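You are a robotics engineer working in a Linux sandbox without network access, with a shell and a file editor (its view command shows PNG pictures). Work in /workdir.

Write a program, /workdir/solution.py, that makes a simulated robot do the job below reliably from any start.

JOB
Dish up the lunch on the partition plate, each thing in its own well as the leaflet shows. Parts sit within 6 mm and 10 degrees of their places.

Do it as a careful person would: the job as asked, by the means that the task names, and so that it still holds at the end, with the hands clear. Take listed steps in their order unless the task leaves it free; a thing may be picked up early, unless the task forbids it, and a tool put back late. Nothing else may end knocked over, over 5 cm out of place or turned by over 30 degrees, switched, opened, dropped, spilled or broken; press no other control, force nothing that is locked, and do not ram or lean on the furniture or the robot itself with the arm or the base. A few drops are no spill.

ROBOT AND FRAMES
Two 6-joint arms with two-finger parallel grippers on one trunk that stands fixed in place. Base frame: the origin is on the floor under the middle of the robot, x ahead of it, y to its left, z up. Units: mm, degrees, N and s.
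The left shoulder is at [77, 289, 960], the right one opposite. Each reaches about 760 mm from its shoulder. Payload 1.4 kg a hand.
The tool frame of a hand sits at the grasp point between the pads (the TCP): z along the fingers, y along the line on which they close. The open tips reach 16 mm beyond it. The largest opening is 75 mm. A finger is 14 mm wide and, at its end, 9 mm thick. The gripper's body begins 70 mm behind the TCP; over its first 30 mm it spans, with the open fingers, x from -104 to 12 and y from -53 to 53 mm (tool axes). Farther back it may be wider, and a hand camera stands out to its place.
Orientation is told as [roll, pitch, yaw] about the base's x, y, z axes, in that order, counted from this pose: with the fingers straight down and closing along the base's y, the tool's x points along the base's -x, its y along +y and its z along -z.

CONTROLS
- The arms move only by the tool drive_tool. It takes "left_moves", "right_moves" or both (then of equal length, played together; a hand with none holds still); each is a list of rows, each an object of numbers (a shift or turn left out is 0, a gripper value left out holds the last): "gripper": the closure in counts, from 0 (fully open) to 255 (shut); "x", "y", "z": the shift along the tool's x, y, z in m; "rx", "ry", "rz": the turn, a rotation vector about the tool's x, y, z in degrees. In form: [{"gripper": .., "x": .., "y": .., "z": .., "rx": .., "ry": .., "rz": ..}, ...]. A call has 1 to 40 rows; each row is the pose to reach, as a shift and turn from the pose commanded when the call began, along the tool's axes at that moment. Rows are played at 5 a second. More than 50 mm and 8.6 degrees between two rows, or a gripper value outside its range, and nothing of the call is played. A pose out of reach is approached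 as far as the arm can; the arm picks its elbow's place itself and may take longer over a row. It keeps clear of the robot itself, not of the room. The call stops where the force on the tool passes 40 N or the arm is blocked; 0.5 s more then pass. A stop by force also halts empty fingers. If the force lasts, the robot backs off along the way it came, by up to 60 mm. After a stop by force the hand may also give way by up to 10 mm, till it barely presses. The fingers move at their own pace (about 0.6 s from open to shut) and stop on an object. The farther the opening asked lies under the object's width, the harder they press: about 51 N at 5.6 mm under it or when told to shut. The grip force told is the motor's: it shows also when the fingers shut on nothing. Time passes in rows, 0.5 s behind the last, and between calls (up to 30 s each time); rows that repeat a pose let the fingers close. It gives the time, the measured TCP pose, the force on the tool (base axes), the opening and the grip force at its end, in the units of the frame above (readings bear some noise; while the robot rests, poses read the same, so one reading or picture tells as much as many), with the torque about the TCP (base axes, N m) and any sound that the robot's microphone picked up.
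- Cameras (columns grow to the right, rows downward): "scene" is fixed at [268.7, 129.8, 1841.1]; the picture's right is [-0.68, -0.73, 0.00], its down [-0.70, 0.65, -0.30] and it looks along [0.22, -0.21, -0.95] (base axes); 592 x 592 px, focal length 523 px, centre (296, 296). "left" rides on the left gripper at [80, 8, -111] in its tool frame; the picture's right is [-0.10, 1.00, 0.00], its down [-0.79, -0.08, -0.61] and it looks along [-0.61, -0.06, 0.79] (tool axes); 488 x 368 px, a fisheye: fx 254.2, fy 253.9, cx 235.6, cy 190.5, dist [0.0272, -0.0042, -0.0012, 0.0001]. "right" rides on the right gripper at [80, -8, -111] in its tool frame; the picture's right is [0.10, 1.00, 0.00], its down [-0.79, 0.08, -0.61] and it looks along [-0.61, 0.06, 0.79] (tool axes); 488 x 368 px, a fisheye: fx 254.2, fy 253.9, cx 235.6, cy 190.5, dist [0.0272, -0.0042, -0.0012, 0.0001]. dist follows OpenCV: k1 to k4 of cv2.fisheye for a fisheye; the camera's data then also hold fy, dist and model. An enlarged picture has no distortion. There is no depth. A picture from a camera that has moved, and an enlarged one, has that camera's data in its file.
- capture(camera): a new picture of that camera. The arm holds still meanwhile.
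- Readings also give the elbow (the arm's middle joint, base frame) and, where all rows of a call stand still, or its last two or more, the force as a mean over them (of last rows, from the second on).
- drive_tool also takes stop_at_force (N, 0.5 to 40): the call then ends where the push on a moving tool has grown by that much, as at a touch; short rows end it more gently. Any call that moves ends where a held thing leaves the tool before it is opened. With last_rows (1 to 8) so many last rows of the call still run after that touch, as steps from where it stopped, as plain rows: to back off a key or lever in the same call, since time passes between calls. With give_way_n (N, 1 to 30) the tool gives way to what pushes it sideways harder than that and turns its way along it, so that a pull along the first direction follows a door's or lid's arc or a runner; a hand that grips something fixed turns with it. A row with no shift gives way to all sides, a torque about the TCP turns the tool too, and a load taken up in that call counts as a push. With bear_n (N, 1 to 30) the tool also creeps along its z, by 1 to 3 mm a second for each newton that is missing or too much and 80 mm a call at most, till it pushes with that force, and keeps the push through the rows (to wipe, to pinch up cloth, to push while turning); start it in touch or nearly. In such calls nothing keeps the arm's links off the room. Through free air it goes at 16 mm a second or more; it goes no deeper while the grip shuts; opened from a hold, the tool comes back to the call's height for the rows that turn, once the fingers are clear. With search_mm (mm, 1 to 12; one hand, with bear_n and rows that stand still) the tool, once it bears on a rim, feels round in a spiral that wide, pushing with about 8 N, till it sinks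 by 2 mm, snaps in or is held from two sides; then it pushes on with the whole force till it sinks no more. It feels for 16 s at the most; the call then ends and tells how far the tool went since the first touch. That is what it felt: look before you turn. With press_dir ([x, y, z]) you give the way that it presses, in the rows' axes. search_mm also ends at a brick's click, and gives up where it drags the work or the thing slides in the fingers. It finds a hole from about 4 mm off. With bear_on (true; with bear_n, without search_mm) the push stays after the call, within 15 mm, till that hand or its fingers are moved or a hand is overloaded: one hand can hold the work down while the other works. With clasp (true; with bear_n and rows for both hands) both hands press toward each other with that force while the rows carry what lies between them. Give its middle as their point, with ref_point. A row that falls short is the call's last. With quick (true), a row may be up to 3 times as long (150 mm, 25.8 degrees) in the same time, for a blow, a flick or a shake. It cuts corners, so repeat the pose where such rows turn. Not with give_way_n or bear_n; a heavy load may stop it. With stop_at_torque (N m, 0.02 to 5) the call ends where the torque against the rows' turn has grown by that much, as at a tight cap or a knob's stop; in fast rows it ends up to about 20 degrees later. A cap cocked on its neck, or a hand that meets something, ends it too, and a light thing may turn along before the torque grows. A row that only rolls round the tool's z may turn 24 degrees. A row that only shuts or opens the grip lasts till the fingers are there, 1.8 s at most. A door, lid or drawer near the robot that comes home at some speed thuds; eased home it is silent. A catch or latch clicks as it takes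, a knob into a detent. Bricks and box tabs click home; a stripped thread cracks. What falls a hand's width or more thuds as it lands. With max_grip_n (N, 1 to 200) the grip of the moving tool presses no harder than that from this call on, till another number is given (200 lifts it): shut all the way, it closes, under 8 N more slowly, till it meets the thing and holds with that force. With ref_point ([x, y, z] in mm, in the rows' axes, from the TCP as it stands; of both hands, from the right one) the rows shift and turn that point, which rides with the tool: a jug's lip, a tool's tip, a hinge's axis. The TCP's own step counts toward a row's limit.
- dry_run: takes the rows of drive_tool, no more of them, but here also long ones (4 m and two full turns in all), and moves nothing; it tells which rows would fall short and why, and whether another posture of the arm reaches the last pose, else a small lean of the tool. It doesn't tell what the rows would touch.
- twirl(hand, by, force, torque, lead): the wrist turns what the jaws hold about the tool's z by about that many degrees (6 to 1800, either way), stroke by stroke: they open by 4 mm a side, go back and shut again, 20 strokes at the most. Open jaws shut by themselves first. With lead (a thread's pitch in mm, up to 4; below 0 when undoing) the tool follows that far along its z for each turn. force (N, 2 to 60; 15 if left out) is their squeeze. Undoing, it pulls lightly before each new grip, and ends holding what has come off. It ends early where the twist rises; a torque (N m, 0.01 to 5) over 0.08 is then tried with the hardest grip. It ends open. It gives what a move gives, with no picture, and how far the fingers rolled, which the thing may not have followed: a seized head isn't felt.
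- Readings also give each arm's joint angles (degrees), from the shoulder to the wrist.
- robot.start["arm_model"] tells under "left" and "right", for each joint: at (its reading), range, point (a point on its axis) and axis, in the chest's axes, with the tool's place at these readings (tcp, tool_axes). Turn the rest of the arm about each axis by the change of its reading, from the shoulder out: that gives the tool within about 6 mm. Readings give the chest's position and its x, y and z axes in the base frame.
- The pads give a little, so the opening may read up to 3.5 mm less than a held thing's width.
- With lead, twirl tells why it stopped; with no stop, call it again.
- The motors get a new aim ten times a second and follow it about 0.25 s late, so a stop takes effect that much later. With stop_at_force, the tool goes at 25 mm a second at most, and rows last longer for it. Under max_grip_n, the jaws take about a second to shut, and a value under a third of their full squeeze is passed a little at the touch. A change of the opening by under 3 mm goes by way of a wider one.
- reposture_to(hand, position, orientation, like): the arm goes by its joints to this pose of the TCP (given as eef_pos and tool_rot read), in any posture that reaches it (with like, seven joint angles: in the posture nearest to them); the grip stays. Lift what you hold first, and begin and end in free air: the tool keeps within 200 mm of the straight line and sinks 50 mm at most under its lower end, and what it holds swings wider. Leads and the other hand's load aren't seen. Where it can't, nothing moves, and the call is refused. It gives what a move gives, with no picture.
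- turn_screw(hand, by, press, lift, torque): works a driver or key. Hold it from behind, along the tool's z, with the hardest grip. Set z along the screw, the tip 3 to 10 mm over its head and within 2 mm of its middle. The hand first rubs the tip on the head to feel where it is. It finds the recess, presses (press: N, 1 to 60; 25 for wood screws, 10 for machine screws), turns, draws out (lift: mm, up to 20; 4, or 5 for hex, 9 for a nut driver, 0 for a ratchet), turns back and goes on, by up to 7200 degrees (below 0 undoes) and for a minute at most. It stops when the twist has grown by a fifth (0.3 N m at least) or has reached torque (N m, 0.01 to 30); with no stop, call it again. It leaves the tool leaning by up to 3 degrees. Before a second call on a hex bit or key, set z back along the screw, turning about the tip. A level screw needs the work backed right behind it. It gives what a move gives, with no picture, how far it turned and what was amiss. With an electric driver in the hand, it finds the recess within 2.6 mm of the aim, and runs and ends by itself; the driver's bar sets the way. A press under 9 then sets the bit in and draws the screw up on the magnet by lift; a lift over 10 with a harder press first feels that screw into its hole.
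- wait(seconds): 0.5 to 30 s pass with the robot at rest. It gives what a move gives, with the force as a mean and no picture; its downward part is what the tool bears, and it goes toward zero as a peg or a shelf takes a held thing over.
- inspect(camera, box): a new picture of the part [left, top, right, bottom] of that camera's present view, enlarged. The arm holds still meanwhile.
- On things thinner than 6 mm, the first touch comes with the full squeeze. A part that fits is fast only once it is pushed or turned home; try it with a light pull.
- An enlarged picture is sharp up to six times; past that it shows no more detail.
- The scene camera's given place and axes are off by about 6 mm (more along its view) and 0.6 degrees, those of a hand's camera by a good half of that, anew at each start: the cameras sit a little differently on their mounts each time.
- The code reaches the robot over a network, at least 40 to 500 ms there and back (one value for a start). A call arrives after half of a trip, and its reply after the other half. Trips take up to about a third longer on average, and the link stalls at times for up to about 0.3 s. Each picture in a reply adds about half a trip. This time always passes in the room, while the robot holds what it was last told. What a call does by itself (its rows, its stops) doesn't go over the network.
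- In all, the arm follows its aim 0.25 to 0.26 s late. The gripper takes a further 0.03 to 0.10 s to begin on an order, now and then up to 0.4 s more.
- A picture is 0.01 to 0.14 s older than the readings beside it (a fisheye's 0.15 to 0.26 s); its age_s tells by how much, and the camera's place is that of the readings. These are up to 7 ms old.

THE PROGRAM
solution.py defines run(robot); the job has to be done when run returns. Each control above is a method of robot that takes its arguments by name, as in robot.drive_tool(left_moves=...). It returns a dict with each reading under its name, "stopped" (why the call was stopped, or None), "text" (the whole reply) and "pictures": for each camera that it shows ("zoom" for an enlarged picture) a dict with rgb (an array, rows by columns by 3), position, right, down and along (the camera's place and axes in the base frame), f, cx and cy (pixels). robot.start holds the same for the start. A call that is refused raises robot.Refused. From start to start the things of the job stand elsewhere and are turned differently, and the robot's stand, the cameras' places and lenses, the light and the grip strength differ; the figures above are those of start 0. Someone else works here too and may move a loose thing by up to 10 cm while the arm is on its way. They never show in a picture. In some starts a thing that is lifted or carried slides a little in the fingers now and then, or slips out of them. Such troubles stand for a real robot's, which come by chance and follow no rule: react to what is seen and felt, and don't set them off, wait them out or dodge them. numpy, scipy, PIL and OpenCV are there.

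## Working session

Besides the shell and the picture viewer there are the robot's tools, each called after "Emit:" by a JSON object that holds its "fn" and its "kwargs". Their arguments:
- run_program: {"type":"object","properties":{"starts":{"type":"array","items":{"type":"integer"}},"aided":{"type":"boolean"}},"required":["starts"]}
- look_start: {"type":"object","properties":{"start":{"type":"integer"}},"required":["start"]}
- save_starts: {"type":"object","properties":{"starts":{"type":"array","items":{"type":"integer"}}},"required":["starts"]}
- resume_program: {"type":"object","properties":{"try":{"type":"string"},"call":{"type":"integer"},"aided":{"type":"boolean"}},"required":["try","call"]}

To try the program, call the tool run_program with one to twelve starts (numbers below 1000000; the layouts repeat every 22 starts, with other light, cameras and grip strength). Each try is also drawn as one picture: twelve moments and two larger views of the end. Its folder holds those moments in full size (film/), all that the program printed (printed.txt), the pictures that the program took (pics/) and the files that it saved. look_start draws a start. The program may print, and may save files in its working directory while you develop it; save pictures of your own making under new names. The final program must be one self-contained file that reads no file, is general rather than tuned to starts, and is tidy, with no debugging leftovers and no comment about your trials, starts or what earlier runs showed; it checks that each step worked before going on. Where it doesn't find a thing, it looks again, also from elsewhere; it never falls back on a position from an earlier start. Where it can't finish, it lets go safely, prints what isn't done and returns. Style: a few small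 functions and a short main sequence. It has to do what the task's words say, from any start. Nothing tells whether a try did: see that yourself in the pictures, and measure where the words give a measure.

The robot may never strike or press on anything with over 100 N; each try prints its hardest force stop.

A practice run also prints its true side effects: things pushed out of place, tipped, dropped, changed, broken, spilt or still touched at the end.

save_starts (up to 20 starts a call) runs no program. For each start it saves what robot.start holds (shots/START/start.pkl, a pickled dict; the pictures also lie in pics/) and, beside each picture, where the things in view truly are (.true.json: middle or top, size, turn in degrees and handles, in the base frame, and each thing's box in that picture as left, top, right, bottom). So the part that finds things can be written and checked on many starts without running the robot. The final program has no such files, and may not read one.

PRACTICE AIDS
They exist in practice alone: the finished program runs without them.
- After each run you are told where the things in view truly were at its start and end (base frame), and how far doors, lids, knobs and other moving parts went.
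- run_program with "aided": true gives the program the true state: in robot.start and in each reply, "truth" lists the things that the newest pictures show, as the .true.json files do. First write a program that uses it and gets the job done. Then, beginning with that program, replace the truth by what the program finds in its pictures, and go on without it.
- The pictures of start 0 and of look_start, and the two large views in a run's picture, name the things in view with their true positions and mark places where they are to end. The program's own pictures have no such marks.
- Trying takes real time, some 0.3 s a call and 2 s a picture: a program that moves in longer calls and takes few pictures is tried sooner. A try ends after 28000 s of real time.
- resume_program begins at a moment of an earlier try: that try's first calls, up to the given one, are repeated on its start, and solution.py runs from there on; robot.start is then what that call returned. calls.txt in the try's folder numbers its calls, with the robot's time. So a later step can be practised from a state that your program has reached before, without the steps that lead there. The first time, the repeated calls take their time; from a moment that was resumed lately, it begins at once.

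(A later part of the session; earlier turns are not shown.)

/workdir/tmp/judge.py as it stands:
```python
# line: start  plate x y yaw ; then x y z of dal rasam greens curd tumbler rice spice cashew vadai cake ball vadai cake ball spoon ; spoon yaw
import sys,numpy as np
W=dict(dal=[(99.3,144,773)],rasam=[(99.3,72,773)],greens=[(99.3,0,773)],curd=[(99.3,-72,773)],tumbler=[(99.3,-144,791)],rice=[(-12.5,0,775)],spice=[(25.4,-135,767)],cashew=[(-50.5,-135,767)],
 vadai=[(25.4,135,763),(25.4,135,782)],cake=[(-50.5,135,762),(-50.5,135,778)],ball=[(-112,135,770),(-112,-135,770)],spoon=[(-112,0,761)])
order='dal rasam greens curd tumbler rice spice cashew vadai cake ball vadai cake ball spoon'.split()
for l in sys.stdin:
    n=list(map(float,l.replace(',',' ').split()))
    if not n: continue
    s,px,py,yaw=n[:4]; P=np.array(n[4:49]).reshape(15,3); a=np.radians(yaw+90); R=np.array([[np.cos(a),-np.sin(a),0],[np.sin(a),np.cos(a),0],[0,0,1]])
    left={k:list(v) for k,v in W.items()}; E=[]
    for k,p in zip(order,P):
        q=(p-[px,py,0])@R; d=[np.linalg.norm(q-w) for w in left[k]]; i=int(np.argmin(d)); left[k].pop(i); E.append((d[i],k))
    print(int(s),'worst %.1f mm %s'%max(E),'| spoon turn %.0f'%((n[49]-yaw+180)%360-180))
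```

View /workdir/runs/027_start111/film.png

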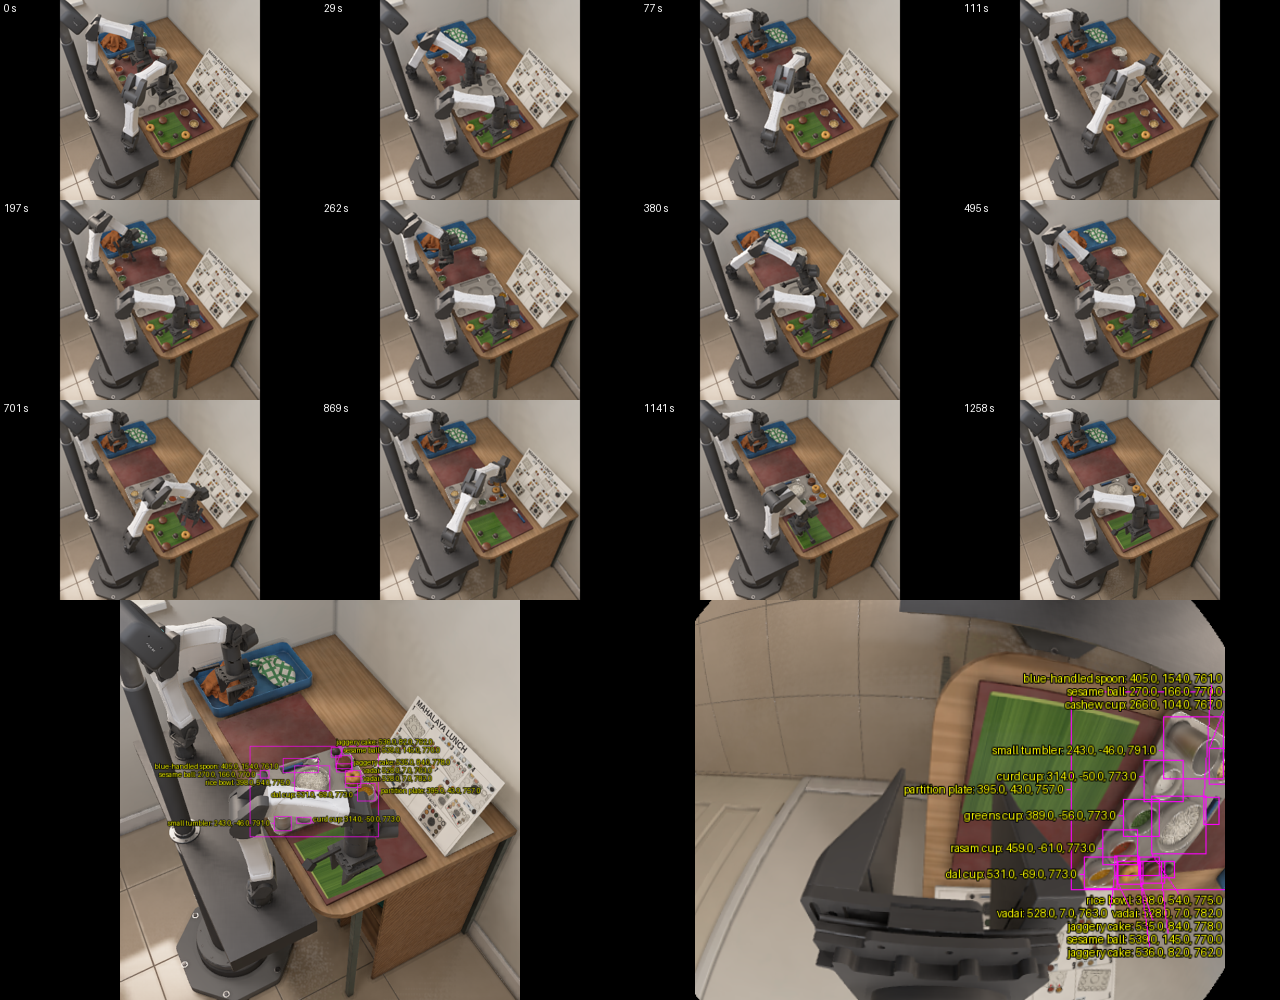

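Emit:
{"fn": "run_program", "kwargs": {"starts": [112,113,114,115,116]}}

```text
start 112: the program ran to its end; ended at 1518 s after 582 calls; force stops 0; side effects: none; picture: runs/028_start112/film.png
truly, at the start (base frame, mm): partition plate middle [440.0, 20.0, 757.0], turned -90.0 degrees; dal cup middle [520.0, 260.0, 769.0], turned 131.0 degrees; rasam cup middle [310.0, 311.0, 769.0], turned -112.0 degrees; greens cup middle [430.0, 280.0, 769.0], turned -90.0 degrees; curd cup middle [408.0, 388.0, 769.0], turned 94.0 degrees; small tumbler middle [684.0, 177.0, 766.0], turned 84.0 degrees; rice bowl middle [655.0, 371.0, 768.0], turned -109.0 degrees; spice powder cup middle [521.0, -298.0, 763.0], turned -90.0 degrees; cashew cup middle [542.0, -408.0, 763.0], turned 49.0 degrees; vadai middle [273.0, -277.0, 756.0], turned -66.0 degrees; jaggery cake middle [299.0, -383.0, 758.0], turned -77.0 degrees; sesame ball middle [613.0, -184.0, 766.0], turned -141.0 degrees; vadai middle [447.0, -378.0, 759.0], turned 49.0 degrees; jaggery cake middle [441.0, -242.0, 758.0], turned 139.0 degrees; sesame ball middle [363.0, -334.0, 766.0], turned 83.0 degrees; blue-handled spoon middle [605.0, -290.0, 757.0], turned -90.0 degrees
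truly, at the end (base frame, mm): partition plate middle [440.0, 20.0, 757.0], turned -90.0 degrees; dal cup middle [537.0, 164.0, 773.0], turned 121.0 degrees; rasam cup middle [540.0, 93.0, 773.0], turned 119.0 degrees; greens cup middle [538.0, 20.0, 773.0], turned -77.0 degrees; curd cup middle [539.0, -54.0, 773.0], turned 13.0 degrees; small tumbler middle [540.0, -125.0, 791.0], turned -169.0 degrees; rice bowl middle [428.0, 20.0, 775.0], turned -134.0 degrees; spice powder cup middle [466.0, -116.0, 767.0], turned 120.0 degrees; cashew cup middle [388.0, -113.0, 767.0], turned -51.0 degrees; vadai middle [464.0, 155.0, 782.0], turned 76.0 degrees; jaggery cake middle [388.0, 157.0, 778.0], turned -97.0 degrees; sesame ball middle [326.0, -116.0, 770.0], turned -151.0 degrees; vadai middle [463.0, 156.0, 763.0], turned 9.0 degrees; jaggery cake middle [390.0, 158.0, 762.0], turned 80.0 degrees; sesame ball middle [329.0, 155.0, 770.0], turned 73.0 degrees; blue-handled spoon middle [327.0, 18.0, 761.0], turned -90.0 degrees
greens cup: it is not where it was

start 113: the program ran to its end; ended at 1858 s after 632 calls; force stops 0; side effects: none; picture: runs/028_start113/film.png
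truly, at the start (base frame, mm): partition plate middle [444.0, 75.0, 757.0], turned -90.0 degrees; dal cup middle [433.0, 456.0, 769.0], turned 39.0 degrees; rasam cup middle [279.0, 356.0, 766.0], turned 113.0 degrees; greens cup middle [663.0, 282.0, 759.0], turned -77.0 degrees; curd cup middle [442.0, 342.0, 769.0], turned 53.0 degrees; small tumbler middle [705.0, 241.0, 766.0], turned -79.0 degrees; rice bowl middle [564.0, 430.0, 771.0], turned -90.0 degrees; spice powder cup middle [335.0, -265.0, 763.0], turned -177.0 degrees; cashew cup middle [564.0, -370.0, 759.0], turned 47.0 degrees; vadai middle [274.0, -194.0, 756.0], turned 172.0 degrees; jaggery cake middle [531.0, -284.0, 758.0], turned 81.0 degrees; sesame ball middle [550.0, -150.0, 766.0], turned 118.0 degrees; vadai middle [442.0, -333.0, 759.0], turned -22.0 degrees; jaggery cake middle [443.0, -170.0, 758.0], turned -90.0 degrees; sesame ball middle [376.0, -169.0, 766.0], turned 114.0 degrees; blue-handled spoon middle [608.0, -235.0, 757.0], turned -90.0 degrees
truly, at the end (base frame, mm): partition plate middle [442.0, 73.0, 757.0], turned -90.0 degrees; dal cup middle [541.0, 219.0, 773.0], turned -140.0 degrees; rasam cup middle [541.0, 147.0, 773.0], turned -155.0 degrees; greens cup middle [540.0, 73.0, 773.0], turned -78.0 degrees; curd cup middle [540.0, 2.0, 773.0], turned -56.0 degrees; small tumbler middle [542.0, -72.0, 791.0], turned -156.0 degrees; rice bowl middle [431.0, 73.0, 775.0], turned -85.0 degrees; spice powder cup middle [469.0, -63.0, 767.0], turned 13.0 degrees; cashew cup middle [391.0, -63.0, 767.0], turned 98.0 degrees; vadai middle [467.0, 208.0, 782.0], turned 13.0 degrees; jaggery cake middle [391.0, 208.0, 778.0], turned 101.0 degrees; sesame ball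 middle [334.0, -63.0, 770.0], turned -1.0 degrees; vadai middle [467.0, 208.0, 763.0], turned -33.0 degrees; jaggery cake middle [392.0, 208.0, 762.0], turned -30.0 degrees; sesame ball middle [328.0, 208.0, 770.0], turned 134.0 degrees; blue-handled spoon middle [331.0, 69.0, 761.0], turned -90.0 degrees

start 114: the program ran to its end; ended at 1440 s after 577 calls; force stops 0; side effects: none; picture: runs/028_start114/film.png
truly, at the start (base frame, mm): partition plate middle [490.0, 70.0, 757.0], turned -90.0 degrees; dal cup middle [451.0, 413.0, 769.0], turned 56.0 degrees; rasam cup middle [323.0, 306.0, 766.0], turned 54.0 degrees; greens cup middle [551.0, 391.0, 769.0], turned -176.0 degrees; curd cup middle [325.0, 446.0, 766.0], turned -153.0 degrees; small tumbler middle [738.0, 203.0, 777.0], turned 74.0 degrees; rice bowl middle [675.0, 373.0, 771.0], turned -25.0 degrees; spice powder cup middle [591.0, -168.0, 763.0], turned -173.0 degrees; cashew cup middle [618.0, -354.0, 763.0], turned -167.0 degrees; vadai middle [324.0, -190.0, 756.0], turned 123.0 degrees; jaggery cake middle [408.0, -375.0, 754.0], turned -2.0 degrees; sesame ball middle [465.0, -242.0, 766.0], turned -90.0 degrees; vadai middle [490.0, -310.0, 759.0], turned -90.0 degrees; jaggery cake middle [490.0, -175.0, 758.0], turned -90.0 degrees; sesame ball middle [319.0, -262.0, 756.0], turned -152.0 degrees; blue-handled spoon middle [655.0, -240.0, 757.0], turned -90.0 degrees
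truly, at the end (base frame, mm): partition plate middle [490.0, 70.0, 757.0], turned -90.0 degrees; dal cup middle [589.0, 213.0, 773.0], turned 45.0 degrees; rasam cup middle [589.0, 143.0, 773.0], turned -79.0 degrees; greens cup middle [590.0, 71.0, 773.0], turned 134.0 degrees; curd cup middle [590.0, -2.0, 773.0], turned 55.0 degrees; small tumbler middle [591.0, -73.0, 791.0], turned 54.0 degrees; rice bowl middle [477.0, 71.0, 775.0], turned -24.0 degrees; spice powder cup middle [517.0, -65.0, 767.0], turned 156.0 degrees; cashew cup middle [439.0, -63.0, 767.0], turned 173.0 degrees; vadai middle [517.0, 207.0, 782.0], turned -176.0 degrees; jaggery cake middle [441.0, 209.0, 778.0], turned 162.0 degrees; sesame ball middle [379.0, 206.0, 770.0], turned -139.0 degrees; vadai middle [514.0, 207.0, 763.0], turned 144.0 degrees; jaggery cake middle [440.0, 209.0, 762.0], turned -115.0 degrees; sesame ball middle [377.0, -65.0, 770.0], turned -62.0 degrees; blue-handled spoon middle [382.0, 73.0, 761.0], turned -89.0 degrees
rasam cup: something is in the way

start 115: the program ran to its end; ended at 1527 s after 599 calls; force stops 0; side effects: none; picture: runs/028_start115/film.png
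truly, at the start (base frame, mm): partition plate middle [390.0, 120.0, 757.0], turned -90.0 degrees; dal cup middle [358.0, 525.0, 769.0], turned 23.0 degrees; rasam cup middle [222.0, 356.0, 765.0], turned 154.0 degrees; greens cup middle [394.0, 418.0, 769.0], turned -64.0 degrees; curd cup middle [268.0, 442.0, 769.0], turned 67.0 degrees; small tumbler middle [643.0, 303.0, 765.0], turned -69.0 degrees; rice bowl middle [529.0, 458.0, 771.0], turned 11.0 degrees; spice powder cup middle [488.0, -159.0, 763.0], turned 161.0 degrees; cashew cup middle [478.0, -269.0, 763.0], turned 153.0 degrees; vadai middle [236.0, -190.0, 759.0], turned 176.0 degrees; jaggery cake middle [222.0, -266.0, 754.0], turned -108.0 degrees; sesame ball middle [216.0, -99.0, 756.0], turned 25.0 degrees; vadai middle [326.0, -245.0, 759.0], turned 27.0 degrees; jaggery cake middle [396.0, -169.0, 758.0], turned -94.0 degrees; sesame ball middle [309.0, -120.0, 766.0], turned 6.0 degrees; blue-handled spoon middle [555.0, -190.0, 757.0], turned -90.0 degrees
truly, at the end (base frame, mm): partition plate middle [390.0, 120.0, 757.0], turned -90.0 degrees; dal cup middle [489.0, 265.0, 773.0], turned 63.0 degrees; rasam cup middle [489.0, 191.0, 773.0], turned 65.0 degrees; greens cup middle [489.0, 120.0, 773.0], turned 176.0 degrees; curd cup middle [489.0, 46.0, 773.0], turned -103.0 degrees; small tumbler middle [489.0, -24.0, 791.0], turned -62.0 degrees; rice bowl middle [379.0, 120.0, 775.0], turned 52.0 degrees; spice powder cup middle [415.0, -14.0, 767.0], turned -18.0 degrees; cashew cup middle [339.0, -17.0, 767.0], turned -75.0 degrees; vadai middle [414.0, 256.0, 782.0], turned -94.0 degrees; jaggery cake middle [340.0, 254.0, 778.0], turned 50.0 degrees; sesame ball middle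 [276.0, -16.0, 770.0], turned 46.0 degrees; vadai middle [413.0, 256.0, 763.0], turned 57.0 degrees; jaggery cake middle [340.0, 253.0, 762.0], turned -74.0 degrees; sesame ball middle [279.0, 256.0, 770.0], turned -34.0 degrees; blue-handled spoon middle [280.0, 119.0, 761.0], turned -90.0 degrees
jaggery cake: it is not where it was
sesame ball: it is not where it was

start 116: the program ran to its end; ended at 1511 s after 627 calls; force stops 0; side effects: none; picture: runs/028_start116/film.png
truly, at the start (base frame, mm): partition plate middle [390.0, 20.0, 757.0], turned -90.0 degrees; dal cup middle [398.0, 373.0, 769.0], turned 170.0 degrees; rasam cup middle [219.0, 260.0, 765.0], turned -42.0 degrees; greens cup middle [434.0, 253.0, 769.0], turned -157.0 degrees; curd cup middle [272.0, 419.0, 769.0], turned -49.0 degrees; small tumbler middle [653.0, 77.0, 766.0], turned -87.0 degrees; rice bowl middle [622.0, 295.0, 766.0], turned -88.0 degrees; spice powder cup middle [507.0, -255.0, 763.0], turned -1.0 degrees; cashew cup middle [485.0, -340.0, 763.0], turned -90.0 degrees; vadai middle [355.0, -210.0, 759.0], turned 144.0 degrees; jaggery cake middle [297.0, -399.0, 758.0], turned -98.0 degrees; sesame ball middle [219.0, -262.0, 756.0], turned 55.0 degrees; vadai middle [445.0, -427.0, 755.0], turned -159.0 degrees; jaggery cake middle [405.0, -323.0, 758.0], turned -1.0 degrees; sesame ball middle [294.0, -317.0, 766.0], turned 145.0 degrees; blue-handled spoon middle [551.0, -386.0, 757.0], turned 83.0 degrees
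truly, at the end (base frame, mm): partition plate middle [389.0, 22.0, 757.0], turned -90.0 degrees; dal cup middle [487.0, 165.0, 773.0], turned 148.0 degrees; rasam cup middle [487.0, 94.0, 773.0], turned -61.0 degrees; greens cup middle [489.0, 22.0, 773.0], turned -137.0 degrees; curd cup middle [486.0, -50.0, 773.0], turned 161.0 degrees; small tumbler middle [489.0, -123.0, 791.0], turned 48.0 degrees; rice bowl middle [376.0, 21.0, 775.0], turned -121.0 degrees; spice powder cup middle [414.0, -113.0, 767.0], turned -131.0 degrees; cashew cup middle [338.0, -112.0, 767.0], turned 31.0 degrees; vadai middle [414.0, 158.0, 763.0], turned 84.0 degrees; jaggery cake middle [337.0, 158.0, 778.0], turned 33.0 degrees; sesame ball middle [276.0, -115.0, 770.0], turned 86.0 degrees; vadai middle [410.0, 158.0, 782.0], turned -47.0 degrees; jaggery cake middle [338.0, 157.0, 762.0], turned 50.0 degrees; sesame ball middle [274.0, 156.0, 770.0], turned -154.0 degrees; blue-handled spoon middle [277.0, 18.0, 761.0], turned -90.0 degrees
rasam cup: something is in the way
rasam cup: something is in the way
```

```bash
cd /workdir && python3 tmp/judge.py <<EOF
112 440 20 -90 537 164 773 540 93 773 538 20 773 539 -54 773 540 -125 791 428 20 775 466 -116 767 388 -113 767 464 155 782 388 157 778 326 -116 770 463 156 763 390 158 762 329 155 770 327 18 761 -90
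113 442 73 -90 541 219 773 541 147 773 540 73 773 540 2 773 542 -72 791 431 73 775 469 -63 767 391 -63 767 467 208 782 391 208 778 334 -63 770 467 208 763 392 208 762 328 208 770 331 69 761 -90
114 490 70 -90 589 213 773 589 143 773 590 71 773 590 -2 773 591 -73 791 477 71 775 517 -65 767 439 -63 767 517 207 782 441 209 778 379 206 770 514 207 763 440 209 762 377 -65 770 382 73 761 -89
115 390 120 -90 489 265 773 489 191 773 489 120 773 489 46 773 489 -24 791 379 120 775 415 -14 767 339 -17 767 414 256 782 340 254 778 276 -16 770 413 256 763 340 253 762 279 256 770 280 119 761 -90
116 389 22 -90 487 165 773 487 94 773 489 22 773 486 -50 773 489 -123 791 376 21 775 414 -113 767 338 -112 767 414 158 763 337 158 778 276 -115 770 410 158 782 338 157 762 274 156 770 277 18 761 -90
EOF
```

```text
112 worst 3.0 mm cake | spoon turn 0
113 worst 4.1 mm spoon | spoon turn 0
114 worst 5.0 mm spoon | spoon turn 1
115 worst 2.6 mm vadai | spoon turn 0
116 worst 4.5 mm vadai | spoon turn 0
```

Emit:
{"fn": "run_program", "kwargs": {"starts": [117,118,119,120,121]}}

```text
start 117: the program ran to its end; ended at 1667 s after 610 calls; force stops 0; side effects: none; picture: runs/029_start117/film.png
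truly, at the start (base frame, mm): partition plate middle [390.0, 70.0, 757.0], turned -90.0 degrees; dal cup middle [542.0, 319.0, 769.0], turned -79.0 degrees; rasam cup middle [264.0, 338.0, 769.0], turned 85.0 degrees; greens cup middle [401.0, 313.0, 769.0], turned -39.0 degrees; curd cup middle [385.0, 439.0, 769.0], turned 154.0 degrees; small tumbler middle [567.0, 215.0, 787.0], turned 178.0 degrees; rice bowl middle [510.0, 425.0, 771.0], turned -90.0 degrees; spice powder cup middle [485.0, -180.0, 763.0], turned -90.0 degrees; cashew cup middle [397.0, -351.0, 763.0], turned -152.0 degrees; vadai middle [310.0, -220.0, 759.0], turned 112.0 degrees; jaggery cake middle [314.0, -323.0, 758.0], turned -78.0 degrees; sesame ball middle [210.0, -223.0, 756.0], turned -141.0 degrees; vadai middle [502.0, -374.0, 755.0], turned -175.0 degrees; jaggery cake middle [390.0, -175.0, 758.0], turned -90.0 degrees; sesame ball middle [465.0, -265.0, 766.0], turned -4.0 degrees; blue-handled spoon middle [555.0, -240.0, 757.0], turned -90.0 degrees
truly, at the end (base frame, mm): partition plate middle [393.0, 73.0, 757.0], turned -91.0 degrees; dal cup middle [496.0, 214.0, 773.0], turned -10.0 degrees; rasam cup middle [495.0, 143.0, 773.0], turned 75.0 degrees; greens cup middle [494.0, 72.0, 773.0], turned -71.0 degrees; curd cup middle [492.0, -2.0, 773.0], turned 63.0 degrees; small tumbler middle [490.0, -75.0, 791.0], turned 97.0 degrees; rice bowl middle [382.0, 73.0, 775.0], turned -87.0 degrees; spice powder cup middle [417.0, -64.0, 767.0], turned 79.0 degrees; cashew cup middle [339.0, -61.0, 767.0], turned 7.0 degrees; vadai middle [419.0, 208.0, 763.0], turned 151.0 degrees; jaggery cake middle [345.0, 207.0, 778.0], turned -115.0 degrees; sesame ball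 middle [280.0, -60.0, 770.0], turned -131.0 degrees; vadai middle [420.0, 208.0, 782.0], turned -117.0 degrees; jaggery cake middle [344.0, 207.0, 762.0], turned -105.0 degrees; sesame ball middle [285.0, 208.0, 770.0], turned 134.0 degrees; blue-handled spoon middle [283.0, 73.0, 761.0], turned -92.0 degrees

start 118: the program ran to its end; ended at 1407 s after 555 calls; force stops 0; side effects: none; picture: runs/029_start118/film.png
truly, at the start (base frame, mm): partition plate middle [390.0, 20.0, 757.0], turned -90.0 degrees; dal cup middle [380.0, 390.0, 769.0], turned -90.0 degrees; rasam cup middle [238.0, 279.0, 769.0], turned -164.0 degrees; greens cup middle [388.0, 306.0, 769.0], turned 60.0 degrees; curd cup middle [284.0, 422.0, 769.0], turned 156.0 degrees; small tumbler middle [544.0, 250.0, 787.0], turned 163.0 degrees; rice bowl middle [558.0, 384.0, 771.0], turned -105.0 degrees; spice powder cup middle [485.0, -230.0, 763.0], turned -90.0 degrees; cashew cup middle [479.0, -427.0, 759.0], turned 23.0 degrees; vadai middle [320.0, -215.0, 759.0], turned -2.0 degrees; jaggery cake middle [249.0, -387.0, 758.0], turned 169.0 degrees; sesame ball middle [319.0, -303.0, 766.0], turned 24.0 degrees; vadai middle [464.0, -324.0, 759.0], turned -47.0 degrees; jaggery cake middle [345.0, -390.0, 758.0], turned 29.0 degrees; sesame ball middle [401.0, -242.0, 766.0], turned -99.0 degrees; blue-handled spoon middle [565.0, -253.0, 757.0], turned -81.0 degrees
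truly, at the end (base frame, mm): partition plate middle [390.0, 20.0, 757.0], turned -90.0 degrees; dal cup middle [488.0, 164.0, 773.0], turned -130.0 degrees; rasam cup middle [489.0, 93.0, 773.0], turned 37.0 degrees; greens cup middle [488.0, 21.0, 773.0], turned -60.0 degrees; curd cup middle [488.0, -50.0, 773.0], turned 7.0 degrees; small tumbler middle [489.0, -124.0, 791.0], turned 124.0 degrees; rice bowl middle [378.0, 21.0, 775.0], turned -101.0 degrees; spice powder cup middle [415.0, -115.0, 767.0], turned 79.0 degrees; cashew cup middle [339.0, -114.0, 767.0], turned 115.0 degrees; vadai middle [417.0, 155.0, 782.0], turned 28.0 degrees; jaggery cake middle [340.0, 155.0, 762.0], turned -61.0 degrees; sesame ball middle [276.0, 157.0, 770.0], turned -146.0 degrees; vadai middle [416.0, 155.0, 763.0], turned -17.0 degrees; jaggery cake middle [340.0, 156.0, 778.0], turned 128.0 degrees; sesame ball middle [278.0, -116.0, 770.0], turned -29.0 degrees; blue-handled spoon middle [278.0, 21.0, 761.0], turned -90.0 degrees
spice powder cup: stopped in row 8 (right hand): the held thing left the tool; the commanded pose is now the measured one
vadai: it is not where it was

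start 119: the program ran to its end; ended at 1466 s after 527 calls; force stops 0; side effects: none; picture: runs/029_start119/film.png
truly, at the start (base frame, mm): partition plate middle [402.0, -88.0, 757.0], turned 178.0 degrees; dal cup middle [523.0, 120.0, 769.0], turned 112.0 degrees; rasam cup middle [280.0, 154.0, 769.0], turned -127.0 degrees; greens cup middle [513.0, 217.0, 769.0], turned 174.0 degrees; curd cup middle [251.0, 334.0, 769.0], turned 146.0 degrees; small tumbler middle [649.0, 89.0, 777.0], turned -171.0 degrees; rice bowl middle [505.0, 326.0, 771.0], turned -89.0 degrees; spice powder cup middle [487.0, -280.0, 763.0], turned -89.0 degrees; cashew cup middle [407.0, -379.0, 763.0], turned -117.0 degrees; vadai middle [292.0, -277.0, 759.0], turned -89.0 degrees; jaggery cake middle [247.0, -425.0, 758.0], turned 58.0 degrees; sesame ball middle [222.0, -344.0, 756.0], turned 44.0 degrees; vadai middle [407.0, -474.0, 756.0], turned 19.0 degrees; jaggery cake middle [392.0, -276.0, 758.0], turned -89.0 degrees; sesame ball middle [331.0, -424.0, 766.0], turned -93.0 degrees; blue-handled spoon middle [558.0, -339.0, 757.0], turned -89.0 degrees
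truly, at the end (base frame, mm): partition plate middle [402.0, -88.0, 757.0], turned 178.0 degrees; dal cup middle [543.0, -194.0, 773.0], turned 9.0 degrees; rasam cup middle [470.0, -191.0, 773.0], turned 125.0 degrees; greens cup middle [397.0, -187.0, 773.0], turned 61.0 degrees; curd cup middle [326.0, -182.0, 773.0], turned 13.0 degrees; small tumbler middle [255.0, -181.0, 791.0], turned 76.0 degrees; rice bowl middle [402.0, -73.0, 775.0], turned -148.0 degrees; spice powder cup middle [267.0, -106.0, 767.0], turned 49.0 degrees; cashew cup middle [269.0, -31.0, 767.0], turned -139.0 degrees; vadai middle [538.0, -116.0, 763.0], turned -112.0 degrees; jaggery cake middle [537.0, -41.0, 778.0], turned -145.0 degrees; sesame ball middle [271.0, 27.0, 770.0], turned 111.0 degrees; vadai middle [537.0, -117.0, 782.0], turned 159.0 degrees; jaggery cake middle [539.0, -40.0, 762.0], turned -114.0 degrees; sesame ball middle [541.0, 20.0, 770.0], turned 84.0 degrees; blue-handled spoon middle [408.0, 23.0, 761.0], turned 177.0 degrees

start 120: the program ran to its end; ended at 1797 s after 635 calls; force stops 0; side effects: none; picture: runs/029_start120/film.png
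truly, at the start (base frame, mm): partition plate middle [490.0, 70.0, 757.0], turned -90.0 degrees; dal cup middle [541.0, 469.0, 769.0], turned -155.0 degrees; rasam cup middle [369.0, 320.0, 769.0], turned 5.0 degrees; greens cup middle [493.0, 298.0, 769.0], turned -77.0 degrees; curd cup middle [380.0, 458.0, 769.0], turned -46.0 degrees; small tumbler middle [730.0, 119.0, 765.0], turned 49.0 degrees; rice bowl middle [684.0, 437.0, 771.0], turned 19.0 degrees; spice powder cup middle [630.0, -373.0, 759.0], turned -99.0 degrees; cashew cup middle [585.0, -290.0, 763.0], turned -90.0 degrees; vadai middle [322.0, -171.0, 755.0], turned -52.0 degrees; jaggery cake middle [398.0, -340.0, 758.0], turned 104.0 degrees; sesame ball middle [440.0, -248.0, 766.0], turned 179.0 degrees; vadai middle [502.0, -340.0, 759.0], turned -133.0 degrees; jaggery cake middle [514.0, -180.0, 758.0], turned -1.0 degrees; sesame ball middle [595.0, -214.0, 766.0], turned 15.0 degrees; blue-handled spoon middle [655.0, -240.0, 757.0], turned -90.0 degrees
truly, at the end (base frame, mm): partition plate middle [490.0, 70.0, 757.0], turned -90.0 degrees; dal cup middle [590.0, 214.0, 773.0], turned 135.0 degrees; rasam cup middle [588.0, 142.0, 773.0], turned -136.0 degrees; greens cup middle [590.0, 69.0, 773.0], turned -58.0 degrees; curd cup middle [589.0, -3.0, 773.0], turned 163.0 degrees; small tumbler middle [591.0, -74.0, 791.0], turned 71.0 degrees; rice bowl middle [478.0, 69.0, 775.0], turned -51.0 degrees; spice powder cup middle [516.0, -63.0, 767.0], turned -13.0 degrees; cashew cup middle [439.0, -64.0, 767.0], turned -121.0 degrees; vadai middle [512.0, 207.0, 782.0], turned 97.0 degrees; jaggery cake middle [441.0, 207.0, 762.0], turned 64.0 degrees; sesame ball middle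 [376.0, 206.0, 770.0], turned -135.0 degrees; vadai middle [513.0, 207.0, 763.0], turned -71.0 degrees; jaggery cake middle [442.0, 208.0, 778.0], turned -41.0 degrees; sesame ball middle [376.0, -65.0, 770.0], turned 16.0 degrees; blue-handled spoon middle [379.0, 71.0, 761.0], turned -92.0 degrees
cashew cup: stopped in row 4 (right hand): the held thing left the tool; the commanded pose is now the measured one
vadai: it is not where it was
sesame ball: stopped in row 15 (right hand): the held thing left the tool; the commanded pose is now the measured one
sesame ball: stopped in row 16 (right hand): the held thing left the tool; the commanded pose is now the measured one

start 121: the program ran to its end; ended at 1560 s after 635 calls; force stops 0; side effects: none; picture: runs/029_start121/film.png
truly, at the start (base frame, mm): partition plate middle [390.0, 70.0, 757.0], turned -90.0 degrees; dal cup middle [400.0, 432.0, 769.0], turned 145.0 degrees; rasam cup middle [374.0, 308.0, 769.0], turned 3.0 degrees; greens cup middle [635.0, 184.0, 759.0], turned 35.0 degrees; curd cup middle [242.0, 438.0, 769.0], turned 84.0 degrees; small tumbler middle [540.0, 292.0, 787.0], turned 2.0 degrees; rice bowl middle [510.0, 425.0, 771.0], turned -90.0 degrees; spice powder cup middle [475.0, -191.0, 763.0], turned 112.0 degrees; cashew cup middle [485.0, -290.0, 763.0], turned -90.0 degrees; vadai middle [228.0, -205.0, 757.0], turned -136.0 degrees; jaggery cake middle [340.0, -363.0, 757.0], turned -137.0 degrees; sesame ball middle [568.0, -58.0, 766.0], turned 138.0 degrees; vadai middle [445.0, -373.0, 756.0], turned -54.0 degrees; jaggery cake middle [390.0, -175.0, 758.0], turned -90.0 degrees; sesame ball middle [259.0, -313.0, 766.0], turned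 37.0 degrees; blue-handled spoon middle [557.0, -256.0, 757.0], turned -101.0 degrees
truly, at the end (base frame, mm): partition plate middle [390.0, 70.0, 757.0], turned -90.0 degrees; dal cup middle [490.0, 214.0, 773.0], turned 35.0 degrees; rasam cup middle [491.0, 142.0, 773.0], turned 173.0 degrees; greens cup middle [490.0, 69.0, 773.0], turned -54.0 degrees; curd cup middle [490.0, -3.0, 773.0], turned -117.0 degrees; small tumbler middle [490.0, -75.0, 791.0], turned -138.0 degrees; rice bowl middle [378.0, 71.0, 775.0], turned -75.0 degrees; spice powder cup middle [415.0, -65.0, 767.0], turned -58.0 degrees; cashew cup middle [338.0, -64.0, 767.0], turned 39.0 degrees; vadai middle [416.0, 209.0, 763.0], turned 10.0 degrees; jaggery cake middle [342.0, 205.0, 778.0], turned 136.0 degrees; sesame ball middle [276.0, -65.0, 770.0], turned -102.0 degrees; vadai middle [414.0, 206.0, 782.0], turned 96.0 degrees; jaggery cake middle [341.0, 205.0, 762.0], turned -106.0 degrees; sesame ball middle [276.0, 207.0, 770.0], turned -123.0 degrees; blue-handled spoon middle [278.0, 68.0, 761.0], turned -90.0 degrees
sesame ball: it is not where it was
```

```bash
cd /workdir && python3 tmp/judge.py <<EOF
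117 393 73 -91 496 214 773 495 143 773 494 72 773 492 -2 773 490 -75 791 382 73 775 417 -64 767 339 -61 767 419 208 763 345 207 778 280 -60 770 420 208 782 344 207 762 285 208 770 283 73 761 -92
118 390 20 -90 488 164 773 489 93 773 488 21 773 488 -50 773 489 -124 791 378 21 775 415 -115 767 339 -114 767 417 155 782 340 155 762 276 157 770 416 155 763 340 156 778 278 -116 770 278 21 761 -90
119 402 -88 178 543 -194 773 470 -191 773 397 -187 773 326 -182 773 255 -181 791 402 -73 775 267 -106 767 269 -31 767 538 -116 763 537 -41 778 271 27 770 537 -117 782 539 -40 762 541 20 770 408 23 761 177
120 490 70 -90 590 214 773 588 142 773 590 69 773 589 -3 773 591 -74 791 478 69 775 516 -63 767 439 -64 767 512 207 782 441 207 762 376 206 770 513 207 763 442 208 778 376 -65 770 379 71 761 -92
121 390 70 -90 490 214 773 491 142 773 490 69 773 490 -3 773 490 -75 791 378 71 775 415 -65 767 338 -64 767 416 209 763 342 205 778 276 -65 770 414 206 782 341 205 762 276 207 770 278 68 761 -90
EOF
cmp solution.py tmp/final_v6.py && echo same; python3 tmp/lint.py 2>&1 | tail -5; grep -n -i -E "truth|open\(|pickle|imwrite|imread|np\.load|np\.save|start [0-9]|trial|debug" solution.py | head; grep -h -c "held thing left" runs/02[6-9]_start*/printed.txt | paste -sd' '; ls runs/029_start120 runs/029_start120/film
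```

```text
117 worst 2.8 mm spoon | spoon turn -1
118 worst 2.8 mm ball | spoon turn 0
119 worst 2.9 mm vadai | spoon turn -1
120 worst 3.9 mm vadai | spoon turn -2
121 worst 4.0 mm vadai | spoon turn 0
same
long serve 31
[]
517:            arm.calibration = trial = Calibration(arm.hand, arm.calibration.told_mount, changes)
518:            for seen, tool in zip(arm.sightings, trial.tool(np.array([seen.read for seen in arm.sightings]))):
519:                error = untwist(inv(tool) @ moved @ inv(trial.mount @ seen.plate)) / np.repeat([0.8, 0.22], 3)
520:                errors += [error / (1 + error @ error / 25) ** 0.4, np.nan_to_num(inv(trial.mount)[:3, 3] - seen.tcp)]
0 0 0 1 3 1 1 1 0 1 0 0 0 0 0 0 0 0 1 0 3 0
runs/029_start120:
calls.txt
film
film.png
pics
printed.txt
solution.py

runs/029_start120/film:
00_0s.png
01_38s.png
02_97s.png
03_154s.png
04_268s.png
05_373s.png
06_619s.png
07_864s.png
08_1069s.png
09_1259s.png
10_1567s.png
11_1797s.png
```

View /workdir/runs/029_start120/film.png

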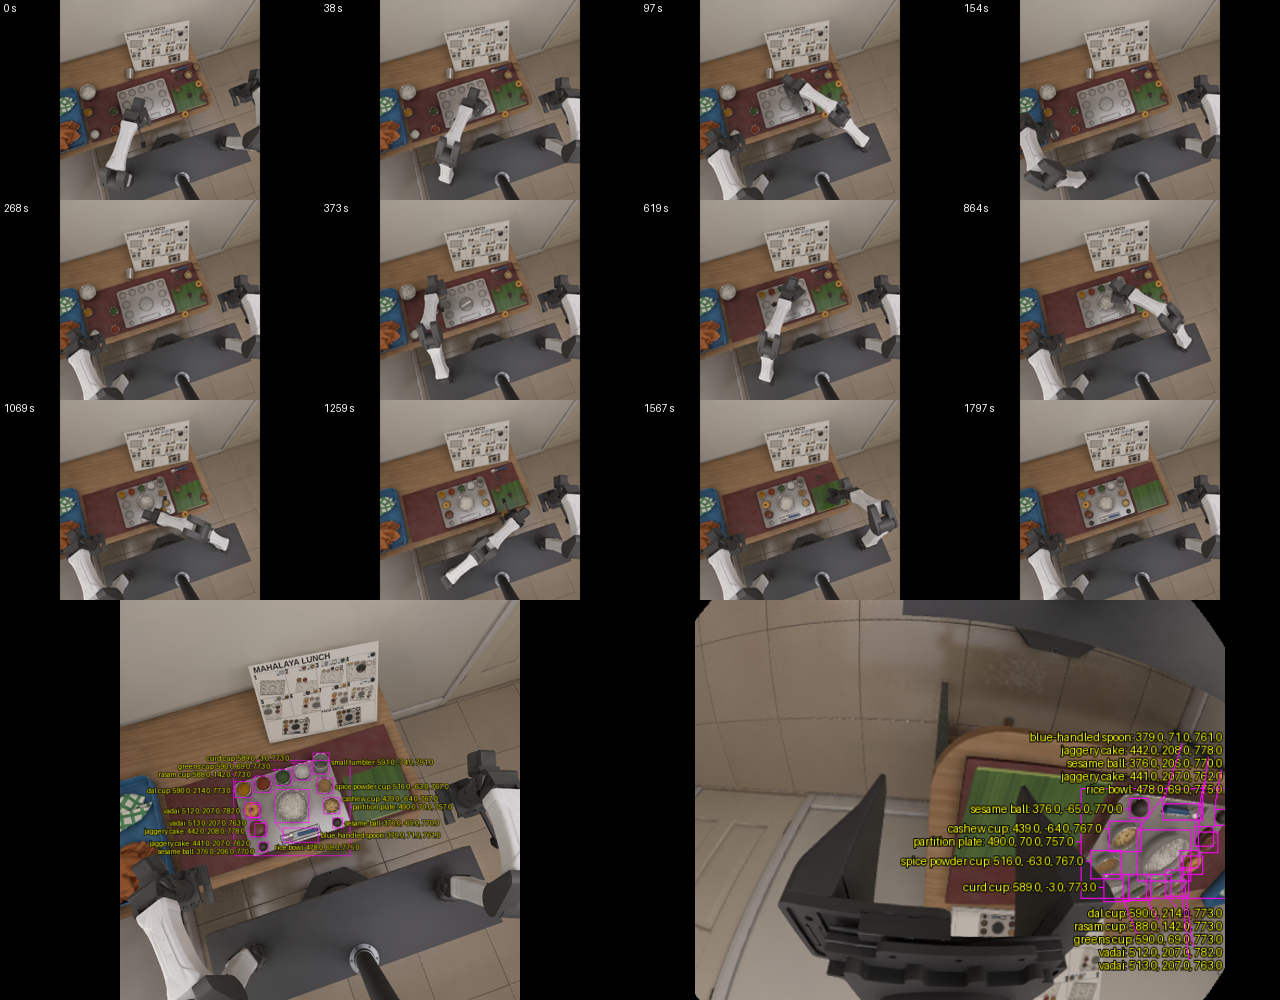

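```bash
cd /workdir && cat src/h_job.py; ls tmp/*.png | head -50; ls *.md notes* 2>/dev/null
```

```text
# ---------------------------------------------------------------- picking and placing

def backed(tool, distance):
    """The tool moved up by that much, in the plane between its fingers."""
    way = UP - tool[2, 1] * tool[:3, 1]
    return shift(*way * distance / way[2]) @ tool


def clear_of(thing, tool):
    """The tool moved up till its fingertips are over the thing."""
    return backed(tool, thing.kind.heights(thing.pose).max() - tool[2, 3] + 32)


def squared(hold):
    """The hold on the spoon once the closing fingers have turned it square to them."""
    return HANDLE @ turn("z", 90 - (bearing(hold[:3, 1]) + 90) % 180) @ inv(HANDLE) @ hold


def check_hold(arm, view):
    """See how the held thing sits between the fingers, and tell how clearly. The rice bowl may go on sagging."""
    thing, kind = arm.thing, arm.thing.kind
    if abs(arm.opening - kind.width) > 0.2 * kind.width + 3:
        raise Mishap("the fingers do not hold it")
    hold, sway = (arm.hold, 4) if kind is RICE else (arm.first_hold, 1.5)
    guess = view.tool @ inv(hold)
    found = fit_widely([view.without([thing.under])], guess, kind.curves, [3, 3, 3, sway, sway, 3], PLAIN, 8)
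    if found.score > SURE and gap(found.pose, guess)[0] < 14:
        thing.pose = found.pose if kind is RICE else with_likely_depth(view, kind, found.pose, guess)
        arm.hold = inv(thing.pose) @ view.tool
    return found.score


def with_likely_depth(view, kind, pose, guess):
    """One view tells little of the distance, so move the pose along the line of sight toward the guess."""
    ray = kind.middle(pose) - view.camera[:3, 3]
    ray, weights = ray / norm(ray), np.array([1.5, 1.5, 3]) ** -2
    depth = ray * weights @ (kind.middle(guess) - kind.middle(pose)) / (ray * weights @ ray + 1 / 9)
    return shift(*ray * depth) @ pose


def aim(table, arm, thing, tool):
    """Come over the thing and correct the grip by a last look. Found twice at one place, it need not show from here."""
    kind = thing.kind
    view = table.view_from(arm, clear_of(thing, tool), kind.opening).without([thing.under])
    spin = 2.5 if kind is SPOON or is_lying(kind, thing.pose) else 0.01
    found = fit_widely([view], thing.pose, kind.curves, [4, 4, 1.2, 0.3, 0.3, spin], PLAIN, 4)
    if found.score > 0.45 and gap(found.pose, thing.pose)[0] < 12:
        tool, thing.pose = found.pose @ inv(thing.pose) @ tool, found.pose
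    elif thing.doubted is None or norm(thing.doubted - thing.middle()) > 8:
        thing.doubted = thing.middle()
        arm.balked.append(tool)
        raise Mishap("it is not where it was")
    return tool


def pick(table, arm, thing, tool):
    kind, tool = thing.kind, aim(table, arm, thing, tool)
    arm.settle(backed(clear_of(thing, tool), -6))
    arm.reach(backed(tool, 5), stop_at_force=25)
    arm.lower(tool)
    arm.set_fingers(0, kind.squeeze)
    before, hold = thing.pose, inv(thing.pose) @ arm.tool()
    arm.hold = arm.first_hold = squared(hold) if kind is SPOON else hold
    arm.thing, arm.origin, thing.seat = thing, arm.tool(), None
    arm.reach(backed(arm.tool(), 45 if kind is RICE else 25))
    if kind is not RICE and arm.opening < kind.width / 3:
        arm.thing, thing.pose = None, before
        table.duds.append(thing.middle())
        raise Mishap("the fingers shut on nothing")
    view = arm.view()
    held = check_hold(arm, view)
    if kind is SPOON and held < FAINT:
        raise Mishap("it hangs askew")
    if kind is RICE and fit([view], before, kind.curves, [3, 3, 1, 1, 1, 1]).score > max(SURE, held):
        raise Mishap("it has stayed behind")


def put(table, arm, place):
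    """Set the held thing down at that place of the plate's frame."""
    thing = arm.thing
    for _ in range(4):
        (tool,), (cost,) = grip_costs(table, arm, thing, table.plate @ place, arm.hold[None])
        if cost > TOO_COSTLY:
            raise Mishap("its place is out of reach with this grip")
        target = inv(table.plate) @ tool @ inv(arm.hold)
        table.travel(arm, shift(z=50) @ tool)
        for rise in 16, 4:
            view = arm.view()
            check_hold(arm, view)
            if not table.refit_plate([view]) and rise == 16:
                raise Mishap("the plate is not where it was")
            goal = table.plate @ target @ arm.hold
            if (gap(goal, tool) > (12, 10)).any():
                break
            arm.reach(shift(z=rise) @ goal, stop_at_force=25)
        else:
            arm.lower(goal)
            thing.seat = place
            let_go(arm)
            thing.pose = table.plate @ place
            return
    raise Mishap("it does not keep still in the fingers")


def let_go(arm):
    thing, arm.thing = arm.thing, None
    arm.set_fingers(17 if thing.kind is SPOON else thing.kind.opening)  # its slot is narrow
    arm.reach(clear_of(thing, arm.tool()))


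def put_back(table, arm):
    """Set the held thing down where it came from, or where it touches on the way down."""
    table.travel(arm, backed(arm.origin, 30))
    with suppress(Mishap):
        arm.reach(arm.origin, stop_at_force=15)
    if arm.thing:
        let_go(arm)


def recover(table):
    """After a mishap: back off upward, empty the hand, and make sure of the plate."""
    arm = table.working
    for _ in range(3):
        with suppress(Mishap):
            if arm.tool()[2, 3] < 880:
                arm.reach(backed(arm.tool(), 30))
            if arm.thing:
                put_back(table, arm)
            return table.move_plate(level(table.find_plate(arm)[1]))
    if arm.thing:
        let_go(arm)


def serve(table, thing, early=False, make_room=True):
    """Bring one thing to its well, till it is seen to sit there. Ahead of its turn, only bring it onto the plate."""
    table.duds.clear()
    if thing.under and not early:
        thing.well[:2, 3] = (thing.under.well + inv(table.plate) @ thing.under.pose)[:2, 3] / 2
    lifted = False
    for _ in range(10):
        try:
            if not table.locate(thing) or early and thing.seat is not None:
                break
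            if table.in_place(thing):
                thing.placed, thing.seat = True, thing.well
                return
            leg = plan(table, thing, early)
            if make_room and (neighbour := in_the_way(table, thing, leg)):
                make_room = False
                serve(table, neighbour, early=True, make_room=False)
            elif leg:
                arm, tool, place = leg
                pick(table, arm, thing, tool)
                lifted = True
                put(table, arm, place)
            elif thing.score > PLAIN:
                return print(f"{thing.kind.name}: no grip has room and is in reach")
            else:
                table.duds.append(thing.middle())
        except Mishap as mishap:
            print(f"{thing.kind.name}: {mishap}")
            recover(table)
    if lifted and thing.score < FAINT:
        raise Mishap(f"the {thing.kind.name} has fallen, and may lie anywhere in the way")


def serve_all(table):
    """A tumbler on its side is fetched first, while the empty plate leaves room for the hand."""
    for thing in table.things:
        if thing.pose is not None and is_lying(thing.kind, thing.pose):
            serve(table, thing, early=True)
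    for thing in table.things:
        if not thing.placed and (not thing.under or thing.under.placed):
            serve(table, thing)


def run(robot):
    table = Table(robot)
    try:
        table.survey()
        serve_all(table)
        table.inspect()
        serve_all(table)
        for arm in table.arms:
            table.park(arm)
    except Mishap as mishap:
        print(f"Stopped: {mishap}")
    for thing in table.things:
        if not thing.placed:
            print(f"Not done: the {thing.kind.name} is not seen in its well.")
tmp/a.png
tmp/b.png
tmp/hv0.png
tmp/hv11.png
tmp/hv2.png
tmp/hv6.png
tmp/hv7.png
tmp/hv9.png
tmp/k_ball.png
tmp/k_cake.png
tmp/k_cup.png
tmp/k_dish.png
tmp/k_rice.png
tmp/k_spoon.png
tmp/k_tumbler.png
tmp/k_vadai.png
tmp/m0.png
tmp/m12.png
tmp/m18.png
tmp/m6.png
tmp/o.png
tmp/o1.png
tmp/s_ball.png
tmp/s_cake.png
tmp/s_spoon.png
tmp/sv0.png
tmp/sv11.png
tmp/sv2.png
tmp/sv6.png
tmp/sv7.png
tmp/sv9.png
```

```bash
cd /workdir && sed -n 1,140p solution.py
```

```text
"""Dish up the lunch on the partition plate, in the order and the wells that the leaflet shows.

The hand cameras find the plate and the things, and the plate serves to calibrate both arms.
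Each thing is then looked at, moved by the best-suited hand and grip, and looked at again.
Lengths are in mm and angles in degrees; a pose is a 4 x 4 matrix in the base frame.
"""
from contextlib import suppress
from copy import copy
from dataclasses import dataclass, replace
from functools import partial
from itertools import product

import cv2
import numpy as np
from numpy.linalg import inv, norm
from scipy import ndimage
from scipy.optimize import least_squares
from scipy.spatial.transform import Rotation


class Mishap(Exception):
    """A step did not go as meant."""


# ---------------------------------------------------------------- geometry

def shift(x=0.0, y=0.0, z=0.0):
    pose = np.eye(4)
    pose[:3, 3] = x, y, z
    return pose


def twist(step):
    """The pose(s) given by a shift and a rotation vector."""
    step = np.asarray(step, float)
    pose = np.tile(np.eye(4), step.shape[:-1] + (1, 1))
    turns = Rotation.from_rotvec(step[..., 3:].reshape(-1, 3), degrees=True)
    pose[..., :3, :3] = turns.as_matrix().reshape(step.shape[:-1] + (3, 3))
    pose[..., :3, 3] = step[..., :3]
    return pose


def untwist(pose):
    return np.r_[pose[:3, 3], Rotation.from_matrix(pose[:3, :3]).as_rotvec(degrees=True)]


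def gap(pose, other):
    """How far two poses are apart, in mm and in degrees."""
    return norm(untwist(inv(pose) @ other).reshape(2, 3), axis=1)


def turn(axis, degrees):
    """The turn(s) about the axis 'x', 'y' or 'z'."""
    return twist(np.multiply.outer(degrees, np.eye(6)[3 + "xyz".index(axis)]))


def carry(pose, points):
    """Points given in the frame of the pose(s), told in the frame outside."""
    return points @ np.swapaxes(pose[..., :3, :3], -1, -2) + pose[..., None, :3, 3]


def bearing(vector):
    return np.degrees(np.arctan2(vector[..., 1], vector[..., 0]))


def slant(pose):
    return np.degrees(np.arccos(np.clip(pose[..., 2, 2], -1, 1)))


def wrap(degrees):
    return (degrees + 180) % 360 - 180


def circle(radius, z=0.0, x=0.0, y=0.0, count=32):
    angles = np.linspace(0, 2 * np.pi, count, endpoint=False)
    return np.c_[x + radius * np.cos(angles), y + radius * np.sin(angles), np.full(count, z)]


def lathe(*profile):
    """Points on a round body, from pairs of radius and height."""
    return np.vstack([circle(radius, z) for radius, z in profile])


def block(*ranges):
    return np.array(list(product(*ranges)), float)


# ---------------------------------------------------------------- the arms' build

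SHOULDERS = {"left": np.array([60.0, 300, 960]), "right": np.array([60.0, -300, 960])}
SHOULDER_OUT, UPPER_ARM, FOREARM, WRIST_LINK = 20.0, 264.0, 252.3, 73.9
WRIST = np.array([-44, 0, -166.4])  # in the tool frame
ELBOW_CRANK = 13.76
DOWN = np.diag([-1.0, 1, -1, 1])
UP = np.array([0.0, 0, 1])
OPEN = 75.0


def tool_pose(position, roll=0, pitch=0, yaw=0):
    return shift(*position) @ turn("z", yaw) @ turn("y", pitch) @ turn("x", roll) @ DOWN


class Posture:
    """The arm's joints for one pose of the tool or a stack of them."""

    def __init__(self, hand, tool):
        self.fingers, back = tool[..., :3, 2], -tool[..., :3, 0]
        self.wrist = tool[..., :3, :3] @ WRIST + tool[..., :3, 3]
        arm = self.wrist - SHOULDERS[hand]
        self.out = arm * [1, 1, 0] / norm(arm[..., :2], axis=-1, keepdims=True)
        self.side = np.cross(UP, self.out)
        lean = np.arctan2(np.sum(self.fingers * self.out, -1), -self.fingers[..., 2])
        self.hinge = self.out * np.cos(lean)[..., None] + UP * np.sin(lean)[..., None]
        self.shoulder = SHOULDERS[hand] + SHOULDER_OUT * self.out
        self.forearm_end = self.wrist + WRIST_LINK * np.cross(self.hinge, self.side)
        span = self.forearm_end - self.shoulder
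        self.stretch = norm(span, axis=-1)
        bend = np.arccos(((self.stretch ** 2 - UPPER_ARM ** 2 - FOREARM ** 2) / (2 * UPPER_ARM * FOREARM)).clip(-1, 1))
        rise = (np.arctan2(np.sum(span * self.out, -1), span[..., 2])
                - np.arctan2(FOREARM * np.sin(bend), UPPER_ARM + FOREARM * np.cos(bend)))
        self.elbow = self.shoulder + UPPER_ARM * (self.out * np.sin(rise)[..., None] + UP * np.cos(rise)[..., None])
        self.bend = np.degrees(bend)
        self.pitch = 180 - np.degrees(rise + bend + lean) - ELBOW_CRANK
        self.sway = np.degrees(np.arcsin(np.sum(self.fingers * self.side, -1)))
        self.roll = np.degrees(np.arctan2(-np.sum(np.cross(self.hinge, back) * self.fingers, -1),
                                          np.sum(self.hinge * back, -1)))

    def strain(self):
        """0 at ease, 1 at the edge of what the arm does safely."""
        stretched = np.clip((self.stretch - 440) / 40, 0, 1)
        return np.max([(self.stretch - 470) / 36, (abs(self.pitch) - 74 + 12 * stretched) / 10,
                       (abs(self.sway) - 60) / 20, (abs(self.roll) - 100) / 14, (self.bend - 140) / 15,
                       0 * stretched], axis=0)

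    def axes(self):
        """For each joint, a point on its axis and the direction of that."""
        return [(self.shoulder - SHOULDER_OUT * self.out, UP + 0 * self.out),
                (self.shoulder, self.side), (self.elbow, self.side), (self.forearm_end, self.side),
                (self.wrist, self.hinge), (self.wrist, self.fingers)]
```

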